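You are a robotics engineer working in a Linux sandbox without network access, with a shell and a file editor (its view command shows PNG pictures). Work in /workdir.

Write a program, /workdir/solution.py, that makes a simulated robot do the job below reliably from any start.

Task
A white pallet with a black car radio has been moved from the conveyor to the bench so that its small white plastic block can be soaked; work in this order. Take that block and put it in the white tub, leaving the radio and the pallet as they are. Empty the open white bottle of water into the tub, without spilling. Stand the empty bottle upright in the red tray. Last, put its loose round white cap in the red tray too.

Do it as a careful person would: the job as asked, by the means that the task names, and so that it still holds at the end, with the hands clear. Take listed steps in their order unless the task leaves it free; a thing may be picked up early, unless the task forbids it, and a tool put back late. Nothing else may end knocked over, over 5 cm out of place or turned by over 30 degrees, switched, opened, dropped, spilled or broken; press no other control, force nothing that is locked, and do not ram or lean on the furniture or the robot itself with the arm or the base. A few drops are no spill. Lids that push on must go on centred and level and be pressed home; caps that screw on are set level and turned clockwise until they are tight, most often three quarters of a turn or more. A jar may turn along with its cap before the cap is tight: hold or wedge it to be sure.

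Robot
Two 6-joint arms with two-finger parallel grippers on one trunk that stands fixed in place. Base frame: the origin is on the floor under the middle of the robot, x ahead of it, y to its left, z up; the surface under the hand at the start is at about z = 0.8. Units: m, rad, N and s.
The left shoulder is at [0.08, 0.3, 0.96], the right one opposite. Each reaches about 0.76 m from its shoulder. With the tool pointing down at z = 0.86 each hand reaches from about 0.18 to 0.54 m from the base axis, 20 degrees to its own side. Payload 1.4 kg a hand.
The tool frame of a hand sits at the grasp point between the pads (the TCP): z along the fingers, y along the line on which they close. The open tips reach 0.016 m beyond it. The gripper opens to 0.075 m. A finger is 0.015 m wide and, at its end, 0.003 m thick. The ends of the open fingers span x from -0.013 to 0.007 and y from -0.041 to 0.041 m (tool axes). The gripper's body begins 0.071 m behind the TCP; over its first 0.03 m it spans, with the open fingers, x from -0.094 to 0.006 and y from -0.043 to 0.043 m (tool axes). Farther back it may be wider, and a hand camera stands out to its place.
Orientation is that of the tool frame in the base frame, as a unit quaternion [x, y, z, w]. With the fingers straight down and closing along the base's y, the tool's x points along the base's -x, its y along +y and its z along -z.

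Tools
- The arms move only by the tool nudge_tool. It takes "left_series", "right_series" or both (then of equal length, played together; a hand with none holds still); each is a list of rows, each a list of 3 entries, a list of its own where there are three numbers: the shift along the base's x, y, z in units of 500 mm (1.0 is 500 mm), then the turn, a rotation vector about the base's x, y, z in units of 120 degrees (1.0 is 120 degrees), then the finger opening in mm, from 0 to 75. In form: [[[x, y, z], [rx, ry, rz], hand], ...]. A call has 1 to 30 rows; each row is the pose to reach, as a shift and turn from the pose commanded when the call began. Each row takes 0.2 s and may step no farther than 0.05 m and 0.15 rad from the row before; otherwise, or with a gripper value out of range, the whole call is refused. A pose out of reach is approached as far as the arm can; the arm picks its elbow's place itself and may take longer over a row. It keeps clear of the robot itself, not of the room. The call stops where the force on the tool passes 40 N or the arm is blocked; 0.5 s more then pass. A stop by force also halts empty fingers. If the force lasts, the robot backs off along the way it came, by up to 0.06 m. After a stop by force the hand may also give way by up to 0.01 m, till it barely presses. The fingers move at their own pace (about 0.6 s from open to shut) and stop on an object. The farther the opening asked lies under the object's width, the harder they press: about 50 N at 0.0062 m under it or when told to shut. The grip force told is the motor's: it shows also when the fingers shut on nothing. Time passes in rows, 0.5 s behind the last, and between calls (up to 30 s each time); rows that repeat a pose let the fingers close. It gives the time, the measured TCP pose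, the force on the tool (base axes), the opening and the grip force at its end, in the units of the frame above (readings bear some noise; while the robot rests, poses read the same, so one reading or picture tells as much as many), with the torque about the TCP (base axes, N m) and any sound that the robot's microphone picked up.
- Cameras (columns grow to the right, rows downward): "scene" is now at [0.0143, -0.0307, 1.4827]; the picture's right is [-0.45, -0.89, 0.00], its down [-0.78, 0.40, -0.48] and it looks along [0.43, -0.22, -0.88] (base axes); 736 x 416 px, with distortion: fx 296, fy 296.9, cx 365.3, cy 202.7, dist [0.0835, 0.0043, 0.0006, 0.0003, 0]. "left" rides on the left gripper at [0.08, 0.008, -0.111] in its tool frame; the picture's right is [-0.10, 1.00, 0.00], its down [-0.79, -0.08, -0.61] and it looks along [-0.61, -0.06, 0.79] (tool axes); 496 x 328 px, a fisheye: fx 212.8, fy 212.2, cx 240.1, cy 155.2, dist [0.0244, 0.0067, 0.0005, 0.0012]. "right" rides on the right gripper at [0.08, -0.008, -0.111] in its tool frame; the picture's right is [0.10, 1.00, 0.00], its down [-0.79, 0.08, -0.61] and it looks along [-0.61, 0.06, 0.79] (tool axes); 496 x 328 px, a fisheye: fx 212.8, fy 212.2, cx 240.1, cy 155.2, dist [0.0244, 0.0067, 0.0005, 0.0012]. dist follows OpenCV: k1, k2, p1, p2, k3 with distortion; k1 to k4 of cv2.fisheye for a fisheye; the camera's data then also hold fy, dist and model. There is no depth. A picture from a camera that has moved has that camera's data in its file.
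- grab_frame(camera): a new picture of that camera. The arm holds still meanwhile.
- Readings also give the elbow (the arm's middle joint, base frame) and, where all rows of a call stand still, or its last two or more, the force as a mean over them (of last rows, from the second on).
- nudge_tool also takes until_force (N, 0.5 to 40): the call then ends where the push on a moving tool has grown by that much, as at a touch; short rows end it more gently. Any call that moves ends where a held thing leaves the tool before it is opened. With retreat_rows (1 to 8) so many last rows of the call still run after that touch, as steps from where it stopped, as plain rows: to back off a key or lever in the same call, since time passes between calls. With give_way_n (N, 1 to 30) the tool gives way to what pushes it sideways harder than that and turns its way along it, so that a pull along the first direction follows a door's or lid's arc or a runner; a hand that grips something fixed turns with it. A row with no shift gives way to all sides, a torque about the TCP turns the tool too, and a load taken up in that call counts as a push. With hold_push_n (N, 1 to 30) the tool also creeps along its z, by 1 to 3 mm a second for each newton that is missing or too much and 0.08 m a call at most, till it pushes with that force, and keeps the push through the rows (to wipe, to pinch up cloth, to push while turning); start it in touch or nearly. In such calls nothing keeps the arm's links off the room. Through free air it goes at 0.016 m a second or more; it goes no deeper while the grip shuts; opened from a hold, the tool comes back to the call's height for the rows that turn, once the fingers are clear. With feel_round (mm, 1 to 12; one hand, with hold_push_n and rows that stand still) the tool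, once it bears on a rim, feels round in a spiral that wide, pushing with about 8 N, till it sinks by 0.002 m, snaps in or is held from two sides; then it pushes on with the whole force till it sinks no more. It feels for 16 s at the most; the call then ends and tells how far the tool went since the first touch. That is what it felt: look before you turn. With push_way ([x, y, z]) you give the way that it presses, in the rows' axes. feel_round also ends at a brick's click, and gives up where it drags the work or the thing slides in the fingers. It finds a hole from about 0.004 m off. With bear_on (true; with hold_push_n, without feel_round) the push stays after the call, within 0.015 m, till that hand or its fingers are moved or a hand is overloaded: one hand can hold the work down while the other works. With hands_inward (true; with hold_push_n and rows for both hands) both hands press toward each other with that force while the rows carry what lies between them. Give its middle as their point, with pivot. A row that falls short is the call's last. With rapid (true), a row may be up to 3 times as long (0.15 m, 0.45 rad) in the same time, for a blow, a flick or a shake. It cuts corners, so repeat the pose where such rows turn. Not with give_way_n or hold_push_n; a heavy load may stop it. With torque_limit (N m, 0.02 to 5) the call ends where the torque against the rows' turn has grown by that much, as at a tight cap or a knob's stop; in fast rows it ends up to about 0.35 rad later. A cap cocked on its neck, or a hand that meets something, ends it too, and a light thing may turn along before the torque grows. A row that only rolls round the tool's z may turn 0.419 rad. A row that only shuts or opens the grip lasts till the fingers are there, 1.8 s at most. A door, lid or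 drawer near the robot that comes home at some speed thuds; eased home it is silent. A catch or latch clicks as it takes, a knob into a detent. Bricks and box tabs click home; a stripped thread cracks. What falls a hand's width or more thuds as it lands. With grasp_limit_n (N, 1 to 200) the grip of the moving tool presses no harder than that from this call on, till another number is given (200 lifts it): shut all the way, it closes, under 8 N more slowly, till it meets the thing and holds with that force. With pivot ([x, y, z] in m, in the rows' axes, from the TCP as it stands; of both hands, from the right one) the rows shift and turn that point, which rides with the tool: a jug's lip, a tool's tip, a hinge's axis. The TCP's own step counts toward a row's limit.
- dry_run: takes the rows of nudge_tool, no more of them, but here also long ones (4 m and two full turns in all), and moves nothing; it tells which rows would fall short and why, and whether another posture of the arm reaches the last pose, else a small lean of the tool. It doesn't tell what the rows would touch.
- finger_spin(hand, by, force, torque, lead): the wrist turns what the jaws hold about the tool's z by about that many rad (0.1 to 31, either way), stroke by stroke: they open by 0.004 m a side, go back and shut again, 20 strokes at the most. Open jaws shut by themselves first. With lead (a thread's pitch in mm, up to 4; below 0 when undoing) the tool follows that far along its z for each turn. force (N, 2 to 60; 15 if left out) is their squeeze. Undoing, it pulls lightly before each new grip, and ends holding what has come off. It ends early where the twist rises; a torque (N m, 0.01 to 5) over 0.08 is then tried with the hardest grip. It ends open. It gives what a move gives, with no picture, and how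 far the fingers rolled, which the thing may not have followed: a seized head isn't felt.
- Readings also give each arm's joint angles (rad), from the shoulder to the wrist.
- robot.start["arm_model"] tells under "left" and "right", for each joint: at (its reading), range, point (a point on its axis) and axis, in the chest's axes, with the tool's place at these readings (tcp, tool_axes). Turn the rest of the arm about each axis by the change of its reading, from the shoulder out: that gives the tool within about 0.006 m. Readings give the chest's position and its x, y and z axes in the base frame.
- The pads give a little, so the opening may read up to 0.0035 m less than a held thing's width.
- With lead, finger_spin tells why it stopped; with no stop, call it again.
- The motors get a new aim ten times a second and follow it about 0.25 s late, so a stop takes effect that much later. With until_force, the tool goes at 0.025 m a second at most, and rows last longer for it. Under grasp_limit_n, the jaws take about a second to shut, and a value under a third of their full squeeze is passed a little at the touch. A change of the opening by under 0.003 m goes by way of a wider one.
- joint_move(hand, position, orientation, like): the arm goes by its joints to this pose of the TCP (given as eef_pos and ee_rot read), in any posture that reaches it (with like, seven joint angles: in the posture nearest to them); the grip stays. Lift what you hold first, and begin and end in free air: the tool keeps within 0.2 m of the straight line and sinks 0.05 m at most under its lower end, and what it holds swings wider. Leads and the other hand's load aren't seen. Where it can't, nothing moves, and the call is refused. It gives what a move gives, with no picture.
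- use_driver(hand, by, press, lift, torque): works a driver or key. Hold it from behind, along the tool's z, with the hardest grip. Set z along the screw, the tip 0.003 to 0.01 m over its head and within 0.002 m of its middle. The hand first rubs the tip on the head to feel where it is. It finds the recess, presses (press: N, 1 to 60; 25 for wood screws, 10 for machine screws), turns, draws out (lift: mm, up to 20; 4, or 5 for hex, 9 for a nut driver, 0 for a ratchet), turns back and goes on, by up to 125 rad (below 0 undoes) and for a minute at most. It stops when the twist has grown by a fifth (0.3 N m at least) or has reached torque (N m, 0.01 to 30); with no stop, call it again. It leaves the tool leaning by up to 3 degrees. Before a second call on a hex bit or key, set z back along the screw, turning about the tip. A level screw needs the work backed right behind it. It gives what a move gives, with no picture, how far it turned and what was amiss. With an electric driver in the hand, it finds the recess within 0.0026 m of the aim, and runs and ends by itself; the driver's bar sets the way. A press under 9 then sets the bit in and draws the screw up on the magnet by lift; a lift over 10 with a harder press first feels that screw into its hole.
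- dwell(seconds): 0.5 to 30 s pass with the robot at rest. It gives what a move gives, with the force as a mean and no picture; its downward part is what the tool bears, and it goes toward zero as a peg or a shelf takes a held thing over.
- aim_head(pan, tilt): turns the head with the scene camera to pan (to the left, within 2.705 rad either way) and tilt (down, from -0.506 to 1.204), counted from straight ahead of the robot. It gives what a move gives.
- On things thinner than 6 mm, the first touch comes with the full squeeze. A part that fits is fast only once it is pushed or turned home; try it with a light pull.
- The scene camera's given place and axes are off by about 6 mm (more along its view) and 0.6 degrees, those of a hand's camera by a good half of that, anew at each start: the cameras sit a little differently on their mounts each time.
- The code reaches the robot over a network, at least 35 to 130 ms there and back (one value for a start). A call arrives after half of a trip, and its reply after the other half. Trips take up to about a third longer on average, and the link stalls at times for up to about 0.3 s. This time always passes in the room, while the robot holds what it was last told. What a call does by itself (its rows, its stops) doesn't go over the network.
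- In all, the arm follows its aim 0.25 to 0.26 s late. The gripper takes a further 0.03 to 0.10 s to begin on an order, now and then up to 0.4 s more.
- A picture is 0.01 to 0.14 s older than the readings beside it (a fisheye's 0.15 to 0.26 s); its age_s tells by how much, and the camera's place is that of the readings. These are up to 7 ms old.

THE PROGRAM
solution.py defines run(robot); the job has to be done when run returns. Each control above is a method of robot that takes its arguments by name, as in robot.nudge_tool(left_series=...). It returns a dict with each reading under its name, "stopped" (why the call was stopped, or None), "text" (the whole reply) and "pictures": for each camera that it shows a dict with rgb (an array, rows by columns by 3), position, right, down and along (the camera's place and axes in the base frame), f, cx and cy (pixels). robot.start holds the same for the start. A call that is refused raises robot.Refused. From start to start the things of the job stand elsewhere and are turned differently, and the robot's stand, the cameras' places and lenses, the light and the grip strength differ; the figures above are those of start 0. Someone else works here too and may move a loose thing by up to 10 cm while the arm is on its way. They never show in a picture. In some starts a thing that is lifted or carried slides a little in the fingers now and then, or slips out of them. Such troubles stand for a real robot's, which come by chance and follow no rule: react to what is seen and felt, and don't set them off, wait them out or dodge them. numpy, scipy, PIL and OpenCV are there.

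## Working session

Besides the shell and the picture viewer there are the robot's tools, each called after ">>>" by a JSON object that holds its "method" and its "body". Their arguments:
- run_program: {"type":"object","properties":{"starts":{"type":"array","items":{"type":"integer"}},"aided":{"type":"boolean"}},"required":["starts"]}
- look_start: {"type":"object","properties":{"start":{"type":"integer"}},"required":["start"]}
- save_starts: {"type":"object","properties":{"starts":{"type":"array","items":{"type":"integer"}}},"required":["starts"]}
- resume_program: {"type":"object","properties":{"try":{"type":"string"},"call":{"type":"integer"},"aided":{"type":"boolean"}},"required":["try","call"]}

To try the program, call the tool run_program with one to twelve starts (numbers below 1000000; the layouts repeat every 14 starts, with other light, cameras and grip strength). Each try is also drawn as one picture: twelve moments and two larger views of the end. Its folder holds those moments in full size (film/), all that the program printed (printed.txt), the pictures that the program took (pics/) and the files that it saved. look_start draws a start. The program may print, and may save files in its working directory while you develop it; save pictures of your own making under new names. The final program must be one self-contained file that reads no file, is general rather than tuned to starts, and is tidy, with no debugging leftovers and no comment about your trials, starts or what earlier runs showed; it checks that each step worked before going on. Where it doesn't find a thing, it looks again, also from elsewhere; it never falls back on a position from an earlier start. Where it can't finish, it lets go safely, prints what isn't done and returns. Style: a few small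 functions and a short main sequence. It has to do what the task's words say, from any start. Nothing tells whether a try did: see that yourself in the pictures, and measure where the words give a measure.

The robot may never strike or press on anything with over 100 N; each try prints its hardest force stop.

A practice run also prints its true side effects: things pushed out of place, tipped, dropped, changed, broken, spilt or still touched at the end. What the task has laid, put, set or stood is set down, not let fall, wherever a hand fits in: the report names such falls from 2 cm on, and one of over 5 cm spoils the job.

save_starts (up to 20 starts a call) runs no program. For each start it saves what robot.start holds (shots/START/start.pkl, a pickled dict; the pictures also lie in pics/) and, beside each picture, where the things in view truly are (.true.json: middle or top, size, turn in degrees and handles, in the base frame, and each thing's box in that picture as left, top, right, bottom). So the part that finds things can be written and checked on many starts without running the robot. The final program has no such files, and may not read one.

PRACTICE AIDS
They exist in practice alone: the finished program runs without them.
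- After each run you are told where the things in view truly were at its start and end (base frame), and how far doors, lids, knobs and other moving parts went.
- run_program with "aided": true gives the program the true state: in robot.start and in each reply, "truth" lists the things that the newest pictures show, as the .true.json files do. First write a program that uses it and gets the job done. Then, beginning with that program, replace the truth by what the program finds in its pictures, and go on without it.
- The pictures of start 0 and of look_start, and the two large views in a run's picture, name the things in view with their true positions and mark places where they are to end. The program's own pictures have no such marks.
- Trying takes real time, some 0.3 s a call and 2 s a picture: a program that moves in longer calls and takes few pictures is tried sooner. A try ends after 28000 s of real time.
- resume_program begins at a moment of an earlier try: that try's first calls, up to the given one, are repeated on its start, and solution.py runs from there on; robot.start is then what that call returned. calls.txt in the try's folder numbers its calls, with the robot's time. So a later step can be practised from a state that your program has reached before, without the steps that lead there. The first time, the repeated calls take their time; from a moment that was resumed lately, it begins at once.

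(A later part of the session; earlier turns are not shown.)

```bash
cd /workdir && ls && wc -l src/*.py && cat src/1_head.py src/2_see.py
```

```text
__pycache__
_extra.py
build.py
data.py
e.py
edit1.py
exp_base.py
mk_pour.py
old
pics
plan0.py
rep.py
resume.py
runs
shots
showhand.py
solution.py
solution_014.py
solution_dev_keep.py
src
src_011
src_012
src_013
start0
stat.py.txt
t_54.py
t_bel.py
t_bot.py
t_bot2.py
t_c.py
t_cam.py
t_cam2.py
t_cap.py
t_e.py
t_fin.py
t_fing.py
t_fm.py
t_fm2.py
t_gl.py
t_glob.py
t_hand.py
t_hb.py
t_hb2.py
t_hb3.py
t_held.py
t_pl.py
t_pl2.py
t_pl3.py
t_radio.py
t_rel.py
t_see.py
t_show.py
t_side.py
t_slide.py
t_slide2.py
t_slide3.py
t_st.py
t_tr.py
t_wide.py
t_x.py
testplan.py
util.py
v
x_lift.py
x_pour.py
  222 src/1_head.py
  190 src/2_see.py
  245 src/3_arm.py
  282 src/4_skills.py
   51 src/9_debug.py
  990 total
"""Soak the pallet's block: block into the tub, water over it, bottle and cap into the red tray.

The head camera maps the bench. Near a thing, the hand's own camera tells where the hand truly is on that map.
Lengths are in metres and angles in degrees, unless noted; a thing's pose is that of the middle of its foot.
"""
import copy
import functools
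from typing import Callable, NamedTuple

import cv2
import numpy as np
from scipy import ndimage
from scipy.spatial.transform import Rotation as Rot

BENCH = 0.80
UP = np.array([0.0, 0.0, 1.0])
MAP, MAP_STEP = ((0.15, 0.95), (-0.6, 0.6)), 0.004


class Shape(NamedTuple):
    size: tuple                 # along its x, y and z; the fingers close along y
    corner: float               # radius of its upright corners
    far_match: float            # a poorer fit to a picture of the whole bench is not this thing
    near_match: float           # the same for a close look
    hole: tuple = ()            # a dark spot, then the light spots that it stands out against


THINGS = {
    "tub": Shape((0.130, 0.090, 0.040), 0.010, 0.65, 0.65),
    "bottle": Shape((0.060, 0.060, 0.148), 0.030, 0.55, 0.45, ((0, 0, 0.148), (0, 0, 0.12), (0, 0, 0.1))),
    "tray": Shape((0.160, 0.110, 0.055), 0.008, 0.5, 0.5),
    "cap": Shape((0.030, 0.030, 0.016), 0.015, 0.92, 0.55),
    "block": Shape((0.026, 0.050, 0.018), 0.0005, 0.75, 0.92,
                   tuple((x, y, 0.018) for x, y in ((-0.004, -0.006), (-0.004, -0.016), (-0.004, 0.004), (0.006, -0.006)))),
}
SIZE = {name: np.array(shape.size) for name, shape in THINGS.items()}
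ROUND, FLAT, BOXES = ("cap", "bottle"), ("cap", "block"), ("tub", "tray")
WALL = 0.004                    # thickness of a box's bottom and sides
BOTTLE_PROFILE = [(0.026, 0.0), *((0.03, z) for z in np.linspace(0.005, 0.098, 10)), (0.027, 0.108),
                  (0.018, 0.119), (0.0125, 0.125), (0.0145, 0.13), (0.012, 0.134), (0.0115, 0.148)]
OPENING = {"block": 75, "cap": 60, "bottle": 75}        # mm, on the way to each
POUR_TILTS = np.array([55, 68, 78, 85, 91, 97, 104, 111, 118, 125.0])

# In the tool frame: the spot of the pads that takes flat things, the camera, and hulls of a shut finger and the palm.
PINCH, CAMERA = np.array([-0.001, 0.0, 0.008]), np.array([0.08, 0.0, -0.111])
FINGER = np.array([(-0.013, 0, 0.018), (0.007, 0, 0.018), (0.007, 0.005, 0.018), (0.007, 0, -0.06),
                   (0.007, 0.032, -0.05), (-0.07, 0, -0.05), (-0.02, 0, 0)])
PALM = np.array([(x, y, z) for x in (-0.094, 0.006) for y in (-0.043, 0.043) for z in (-0.071, -0.1)])


class Trouble(Exception):
    """A step did not go as planned; a new look may put it right."""


# ---------------------------------------------------------------- geometry

class Pose:
    """One rigid pose, or a stack of them."""

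    def __init__(self, p, rot):
        self.p, self.rot = np.asarray(p, float), rot

    def __mul__(self, other):
        return Pose(self.p + self.rot.apply(other.p), self.rot * other.rot)

    def __getitem__(self, index):
        return Pose(self.p[index], self.rot[index])

    def inv(self):
        return Pose(-self.rot.inv().apply(self.p), self.rot.inv())

    def shifted(self, by):
        return Pose(self.p + by, self.rot)

    def points(self, local):
        return self.p[..., None, :] + np.asarray(local) @ np.swapaxes(self.rot.as_matrix(), -1, -2)

    def axis(self, index):
        return self.rot.as_matrix()[..., index]

    def yaw(self):
        x = self.axis(0)
        return np.degrees(np.arctan2(x[..., 1], x[..., 0]))

    def lean(self):
        """The angle of its z from straight down."""
        return np.degrees(np.arccos(np.clip(-self.axis(2)[..., 2], -1, 1)))


def turn(yaw, pitch=0.0):
    return Rot.from_euler("ZY", np.stack(np.broadcast_arrays(yaw, pitch), -1), degrees=True)


def tool(heading, lean):
    """Fingers closing level, leaning from straight down toward a heading."""
    return turn(heading, 180.0 - lean)


def nodded(hand, angle):
    """The tool pose with its fingers pointing lower by an angle."""
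    return Pose(hand.p, hand.rot * turn(0.0, angle))


def grid(*axes):
    return [a.ravel() for a in np.meshgrid(*axes, indexing="ij")]


def dot(a, b):
    return (a * b).sum(-1)


def scatter(spread, count):
    return np.random.default_rng(1).uniform(-1, 1, (count, len(spread))) * spread


def maximise(score, seeds, spread, rounds=12, keep=20, count=200):
    """Evolve the best of the seeds (rows) toward a peak of the score; gives the best score and its row."""
    rng = np.random.default_rng(0)
    rows, scores = seeds, score(seeds)
    for k in range(rounds):
        order = np.argsort(-scores)[:keep]
        rows, scores = rows[order], scores[order]
        a, b, c = rows[rng.integers(len(rows), size=(3, count))]
        noise = rng.standard_normal(a.shape) * rng.random((count, 1)) * spread * 0.1**(k / rounds)
        new = a + rng.choice([0.0, 0.6], (count, 1)) * (b - c) + noise
        rows, scores = np.vstack([rows, new]), np.r_[scores, score(new)]
    return scores.max(), rows[scores.argmax()]


def best(options):
    return max(options, key=lambda option: option[0])


def cheapest_path(costs, tolls):
    """One column for each row of costs; tolls[i, j] is the price of going on from column i to column j."""
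    ahead = [costs[-1]]
    for row in costs[-2::-1]:
        ahead.insert(0, row + (tolls + ahead[0]).min(1))
    path = [ahead[0].argmin()]
    for row in ahead[1:]:
        path.append((tolls[path[-1]] + row).argmin())
    return path


def interpolate(waypoints, step, angle):
    """Poses along straight lines through the waypoints, at most step and angle (rad) apart."""
    places, turns = [], []
    for a, b in zip(waypoints, waypoints[1:]):
        swing = (b.rot * a.rot.inv()).as_rotvec()
        count = int(max(np.linalg.norm(b.p - a.p) / step, np.linalg.norm(swing) / angle)) + 1
        part = np.linspace(0, 1, count + 1)[1:, None]
        places.append(a.p + part * (b.p - a.p))
        turns.append(Rot.from_rotvec(part * swing) * a.rot)
    return Pose(np.vstack(places), Rot.concatenate(turns))


def prism(across, above):
    """Signed distance to an upright solid, from the distances to its outline and to its top."""
    return np.hypot(np.maximum(across, 0), np.maximum(above, 0)) + np.minimum(np.maximum(across, above), 0)


def outline_distance(name, pose, points):
    """Signed distance from points to a thing's outline, seen from above."""
    radius = THINGS[name].corner
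    beyond = abs((points - pose.p) @ pose.rot.as_matrix()) - SIZE[name] / 2 + radius
    return prism(beyond[..., 0], beyond[..., 1]) - radius


@functools.cache
def mesh(name):
    """A thing's surface in its own frame: rings of corners from foot to top, and the planes of the bands of
    faces between them, with its bottom as the first band and its top as the last."""
    radius, ring, ways = THINGS[name].corner, [], []
    for quarter in range(4):
        a, b = SIZE[name][[quarter % 2, 1 - quarter % 2]] / 2 - radius
        side, bend = ([], np.arange(0, 90, 11.25)) if name in ROUND else (np.linspace(-b, b, 10)[1:-1], [0, 45, 90])
        ways.append(turn(90 * quarter + np.r_[np.zeros(len(side)), bend]).apply([1.0, 0, 0]))
        ring.append(turn(90.0 * quarter).apply([[a, y, 0] for y in [*side, *[b] * len(bend)]]))
    profile = BOTTLE_PROFILE if name == "bottle" else [(radius, z) for z in np.linspace(0, SIZE[name][2], 5)]
    corners = np.array([np.vstack(ring) + r * np.vstack(ways) + z * UP for r, z in profile])
    normals = np.cross(np.roll(corners, -1, 1)[:-1] - corners[:-1], np.diff(corners, axis=0))
    normals = np.concatenate([0 * normals[:1] - UP, normals, 0 * normals[:1] + UP])
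    return corners, normals, dot(normals, corners[np.r_[0, :len(corners)]])


def solid(name, pose, swell=1.0):
    return pose.points(swell * mesh(name)[0].reshape(-1, 3))


class Scene:
    """What stands on the bench, as last seen, and what has been done to it."""

    def __init__(self):
        self.things, self.clutter = {}, []
        self.offset = np.zeros(3)           # where a hand is on this map, less where its readings put it
        self.set_down, self.missed, self.pours = set(), set(), 0
        self.shade, self.dry_shade = None, None

    def inside(self, name, box):
        """Whether a thing is seen in a box, or was set down there and is seen nowhere else."""
        if name not in self.things or box not in self.things:
            return name in self.set_down
        return outline_distance(box, self.things[box], self.things[name].p) < 0

    def watered(self):
        return self.pours > 0 and self.shade > self.dry_shade + 0.06

    def free_space(self, points, **slack):
        """Distance from points to the bench and what stands on it. Slack lets them come closer to a thing."""
        height = points[..., 2] - BENCH
        cells = [(points[..., k] - MAP[k][0]) / MAP_STEP for k in (0, 1)]
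        gaps = [height + slack.get("bench", 0.012)]
        for top, across in self.clutter:
            gaps.append(prism(ndimage.map_coordinates(across, cells, order=1, mode="nearest"), height - top))
        for name, pose in self.things.items():
            across, above = outline_distance(name, pose, points), height - SIZE[name][2]
            if name == "bottle":
                gap = np.minimum(prism(across, above + 0.035), prism(across + 0.013, above)) - 0.006
            else:
                gap = prism(abs(across + WALL / 2) - WALL / 2 if name in BOXES else across, above)
            gaps.append(gap + slack.get(name, 0))
        return np.min(gaps, axis=0)
# ---------------------------------------------------------------- seeing

def features(rgb, blur):
    """Layers: the edge's doubled direction (two), brightness, and two hues (cyan over red, green over blue)."""
    log = np.log(rgb.astype(np.float32) + 12)
    light = cv2.GaussianBlur(log.mean(2), (0, 0), blur - 0.4)
    cool = cv2.GaussianBlur(log[..., 1:].mean(2) - log[..., 0], (0, 0), blur)
    green = cv2.GaussianBlur(log[..., 1] - log[..., 2], (0, 0), blur)
    slopes = np.array([dx + 1j * dy for dy, dx in map(np.gradient, (light, 2.5 * cool))])
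    strength = np.sqrt((abs(slopes)**2).sum(0)) + 1e-6
    edge = (slopes**2).sum(0) / strength / (cv2.GaussianBlur(strength, (0, 0), 2.5 * blur) + 0.006 / blur)
    return np.float32(np.dstack([edge.real, edge.imag, light - np.percentile(light, 85), cool, green]))


def sample(layers, pixels):
    """The layers at pixels (column + i row), layer first; all zero outside the picture."""
    table = np.resize(pixels.astype(np.complex64), (pixels.size // 512 + 1, 512))
    values = cv2.remap(layers, table.real, table.imag, cv2.INTER_LINEAR)
    return values.reshape(table.size, -1)[:pixels.size].T.reshape(-1, *pixels.shape)


class View:
    """A picture with its camera, its features sharp and blurred, and the part of it that is clear to use."""

    def __init__(self, picture, correction=Pose(np.zeros(3), Rot.identity())):
        self.camera, self.position = picture, correction.points([picture["position"]])[0]
        self.axes = correction.rot.apply([picture[k] for k in ("right", "down", "along")]).T
        self.on_hand = picture["model"] == "fisheye"
        self.layers = {blur: features(picture["rgb"], blur) for blur in (1, 2.5)}
        rows, columns = np.indices(picture["rgb"].shape[:2])
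        self.clear = np.float32(np.hypot(columns - picture["cx"], rows - picture["cy"]) < 1.12 * picture["f"])

    def pixels(self, points):
        x, y, z = np.moveaxis((points - self.position) @ self.axes, -1, 0)
        lens, off = self.camera, np.hypot(x, y) + 1e-9
        if self.on_hand:
            r, terms = np.arctan2(off, z), lens["dist"]
        else:
            r, terms = off / np.maximum(z, 0.05), lens["dist"][[0, 1, 4]]
        scale = r * np.polyval([*terms[::-1], 1.0], r * r) / off
        return lens["f"] * x * scale + lens["cx"] + 1j * (lens["fy"] * y * scale + lens["cy"])

    def colours(self, points):
        return sample(self.layers[1], self.pixels(points))[2:]

    def without(self, *solids):
        """The view less what the hulls of those sets of points cover."""
        view = copy.copy(self)
        view.clear = self.clear.copy()
        for points in solids:
            pixels = self.pixels(points[(points - self.position) @ self.axes[:, 2] > 0])
            if len(pixels):
                hull = cv2.convexHull(np.int32(np.c_[pixels.real, pixels.imag].round()))
                cv2.fillConvexPoly(view.clear, hull, 0)
                cv2.polylines(view.clear, [hull], True, 0, 9 if self.on_hand else 3)
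        return view


def contour(view, name, poses):
    """The edges that a stack of poses of a thing would show. For each piece: the number of its pose, its middle
    and its run in the picture, and whether it belongs to the silhouette or only to the rim of the top."""
    corners, normals, offsets = mesh(name)
    eyes = poses.rot.inv().apply(view.position - poses.p)
    facing = np.int8(np.tensordot(eyes, normals, (1, 2)) > offsets)
    level, upright = np.diff(facing, axis=1), (np.roll(facing, 1, 2) - facing)[:, 1:-1]
    level[:, -1] += 2 * facing[:, -1] * facing[:, -2]
    kinds = np.concatenate([level, upright], 1).reshape(len(eyes), -1)
    starts = np.concatenate([corners, corners[:-1]]).reshape(-1, 3)
    ends = np.concatenate([np.roll(corners, -1, 1), corners[1:]]).reshape(-1, 3)
    owner, piece = np.nonzero(kinds)
    axes, kind = poses.rot.as_matrix()[owner], kinds[owner, piece]
    a, b = (view.pixels(poses.p[owner] + np.einsum("nij,nj->ni", axes, p[piece])) for p in (starts, ends))
    return owner, (a + b) / 2, (b - a) * np.sign(kind), kind != 2


def match(view, name, poses, blur=1):
    """How well each of a stack of poses of a thing fits a picture: about 1 for the true one. Edges must run
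    along its contour, and what lies inside must be red for the tray, else white and cooler than the bench."""
    owner, middle, run, outer = contour(view, name, poses)
    out = 1j * run / (abs(run) + 1e-9)
    on, inside, outside = (sample(view.layers[blur], middle + away * blur * out) for away in (0, -2.2, 2.2))
    length = abs(run) * sample(view.clear, middle)[0]

    def mean(values, share=1):
        total, seen, whole = (np.bincount(owner, x * share, len(poses.p)) for x in (values * length, length, abs(run)))
        return total / np.maximum(seen, (0.45 if view.on_hand else 0.75) * whole + 1e-9)

    score = mean(np.minimum(((on[0] + 1j * on[1]) * out.conj()**2).real / 1.8, 1))
    if name == "tray":
        return score + mean(0.5 * np.tanh((outside[3] - inside[3]) / 0.4) - 0.4 * (inside[3] > -0.4), outer)
    tint = mean(np.tanh((inside[3] - outside[3]) / 0.035), outer)
    dark, gaudy = (-1.3 if view.on_hand else -0.6) - inside[2], 2 * np.hypot(inside[3], inside[4]) - 0.5
    score += 0.5 * (abs(tint) if name == "block" else tint) - mean(np.clip(4 * np.maximum(dark, gaudy), 0, 1), outer)
    if THINGS[name].hole and not (name == "bottle" and view.on_hand):
        light = view.colours(poses.points(THINGS[name].hole))[0]
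        score += 0.25 * np.tanh((light[:, 1:].min(1) - light[:, 0]) / 0.2)
    return score


def search(view, name, scene):
    """Where on the bench a picture shows a thing, or None. Small things lie clear of all else."""
    small = name in FLAT
    step = 0.004 if small else 0.007
    spots = np.column_stack(grid(np.arange(0.25, 0.8, step), np.arange(-0.52, 0.46, step), [BENCH]))

    def possible(places):
        within = ((places >= spots[0]) & (places <= spots[-1])).all(1)
        return within & (scene.free_space(places + 0.005 * UP) > 0.006) if small else within

    def poses(rows):
        return Pose(np.c_[rows[:, :2], np.full(len(rows), BENCH)], turn(rows[:, 2]))

    def merit(rows):
        return match(view, name, poses(rows)) - ~possible(poses(rows).p)

    light, cool, _ = view.colours(spots + 0.7 * SIZE[name][2] * UP)
    cool -= np.percentile(cool[light > -0.25], 30)
    likely = possible(spots) & (cool < -0.4 if name == "tray" else (cool > 0.012) & (cool < 0.25) & (light > -0.6))
    if likely.sum() < 6:
        return None
    index, yaw = grid(np.flatnonzero(likely), [0] if name in ROUND else np.arange(0, 360 if small else 180, 15))
    parts = np.array_split(np.c_[spots[index, :2], yaw], 6 + len(yaw) // 5000)
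    score, row = best(maximise(merit, seeds, [0.005, 0.005, 8], 8, count=100) for seeds in parts)
    debug('search', name, round(score, 2), row)
    return poses(row[None])[0] if score > THINGS[name].far_match else None


def refine(view, name, expected, shifts, turns):
    """The pose near the expected one that fits a hand's picture best, and its score. The thing is looked for
    within those shifts along, and turns about, its own axes."""
    middle, spread = SIZE[name][2] / 2 * UP, np.r_[shifts, turns]

    def poses(rows):
        rot = Rot.from_rotvec(rows[:, 3:], degrees=True)
        return expected * Pose(middle + rows[:, :3] - rot.apply(middle), rot)

    def merit(blur):
        return lambda rows: match(view, name, poses(rows), blur) - 0.05 * dot(rows, rows / spread**2)

    fine = np.r_[np.minimum(shifts, 0.007), np.array(turns) / 3]
    rough = [maximise(merit(2.5), seeds * [part, part, 1, 1, 1, 1], fine, 8)[1]
             for part, seeds in zip((0.3, 0.4, 0.5, 0.7, 1, 1), np.split(scatter(spread, 24000), 6))]
    score, row = best(maximise(merit(1), row + scatter(fine, 1500), fine / 1.5, 14) for row in rough)
    return score, poses(row[None])[0]


def map_clutter(view):
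    """The dark or gaudy things on the bench, as a height and a map of the distance to what stands that high.
    A wide dark patch is a radio's face, with its case behind it and its flat pallet round it."""
    x, y = np.meshgrid(*(np.arange(*span, MAP_STEP) for span in MAP), indexing="ij")
    points = np.dstack([x, y, np.full_like(x, BENCH + 0.035)])
    colours = view.colours(points)
    middle = (abs(x - 0.5) < 0.12) & (abs(y) < 0.45) & (colours[0] > -0.25)
    light, cool, green = (layer - np.median(layer[middle]) for layer in colours)
    bench = ndimage.binary_opening((abs(light) < 0.2) & (np.hypot(cool, green) < 0.05), iterations=3)
    beyond_edge = np.maximum.accumulate(bench) & (sample(view.clear, view.pixels(points))[0] > 0.9)
    dark = ndimage.binary_fill_holes(ndimage.binary_closing(beyond_edge & (light < -0.8), iterations=2))
    faces = ndimage.binary_opening(dark & (abs(cool) < 0.4), np.ones((24, 40)))
    faces = ndimage.binary_dilation(faces, iterations=12, mask=dark)
    to_tall = ndimage.distance_transform_edt(~ndimage.binary_dilation(faces, [[0], [1], [1]], 25), MAP_STEP)
    low = beyond_edge & ((light < -0.65) | (np.hypot(cool, green) > 0.25)) & (to_tall > 0.07)
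    to_low = ndimage.distance_transform_edt(~ndimage.binary_opening(low), MAP_STEP)
    return [(0.155, to_tall - 0.012), (0.018, to_tall - 0.03), (0.06, to_low - 0.005)]


def tub_shade(view, tub):
    """How dark and blue the inside of the tub is; water adds to both."""
    spots = np.column_stack(grid(np.linspace(-0.045, 0.045, 19), np.linspace(-0.028, 0.028, 13), [0.028]))
    light, cool, _ = view.colours(tub.points(spots))
    return np.mean(2 * cool - light)


def camera_error(view, hand, width):
    """How far a hand's camera sits from its given place (tool frame), by where it shows the dark finger tips."""
    tip = np.array([(-0.021, 0, -0.005), (-0.005, 0, 0.015), (0.006, 0, 0.015), (0.006, 0.002, 0.015), (0.006, 0.01, -0.02)])
    line = np.vstack([np.linspace(a, b, 6, endpoint=False) for a, b in zip(tip, tip[1:])]) + [0, width / 2, 0]

    def contrast(errors, side):
        pixels = view.pixels(hand.points(line * [1, side, 1] - errors[:, None]))
        run = np.diff(pixels)
        middle, across, weights = pixels[:, :-1] + run / 2, side * 1j * run / abs(run), np.sqrt(abs(run))
        outside, inside = (sample(view.layers[1], middle + away * across)[2] for away in (-1, 1))
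        return dot(np.tanh(outside - inside), weights) / weights.sum(1)

    spread = np.array([0.01, 0.008, 0.012])
    score, error = maximise(lambda rows: contrast(rows, 1) + contrast(rows, -1), scatter(spread, 2000), spread / 4)
    debug('camera', round(score, 2), error * 1000)
    return error if score > 0.4 and all(abs(error) < 1.2 * spread) else np.zeros(3)
```

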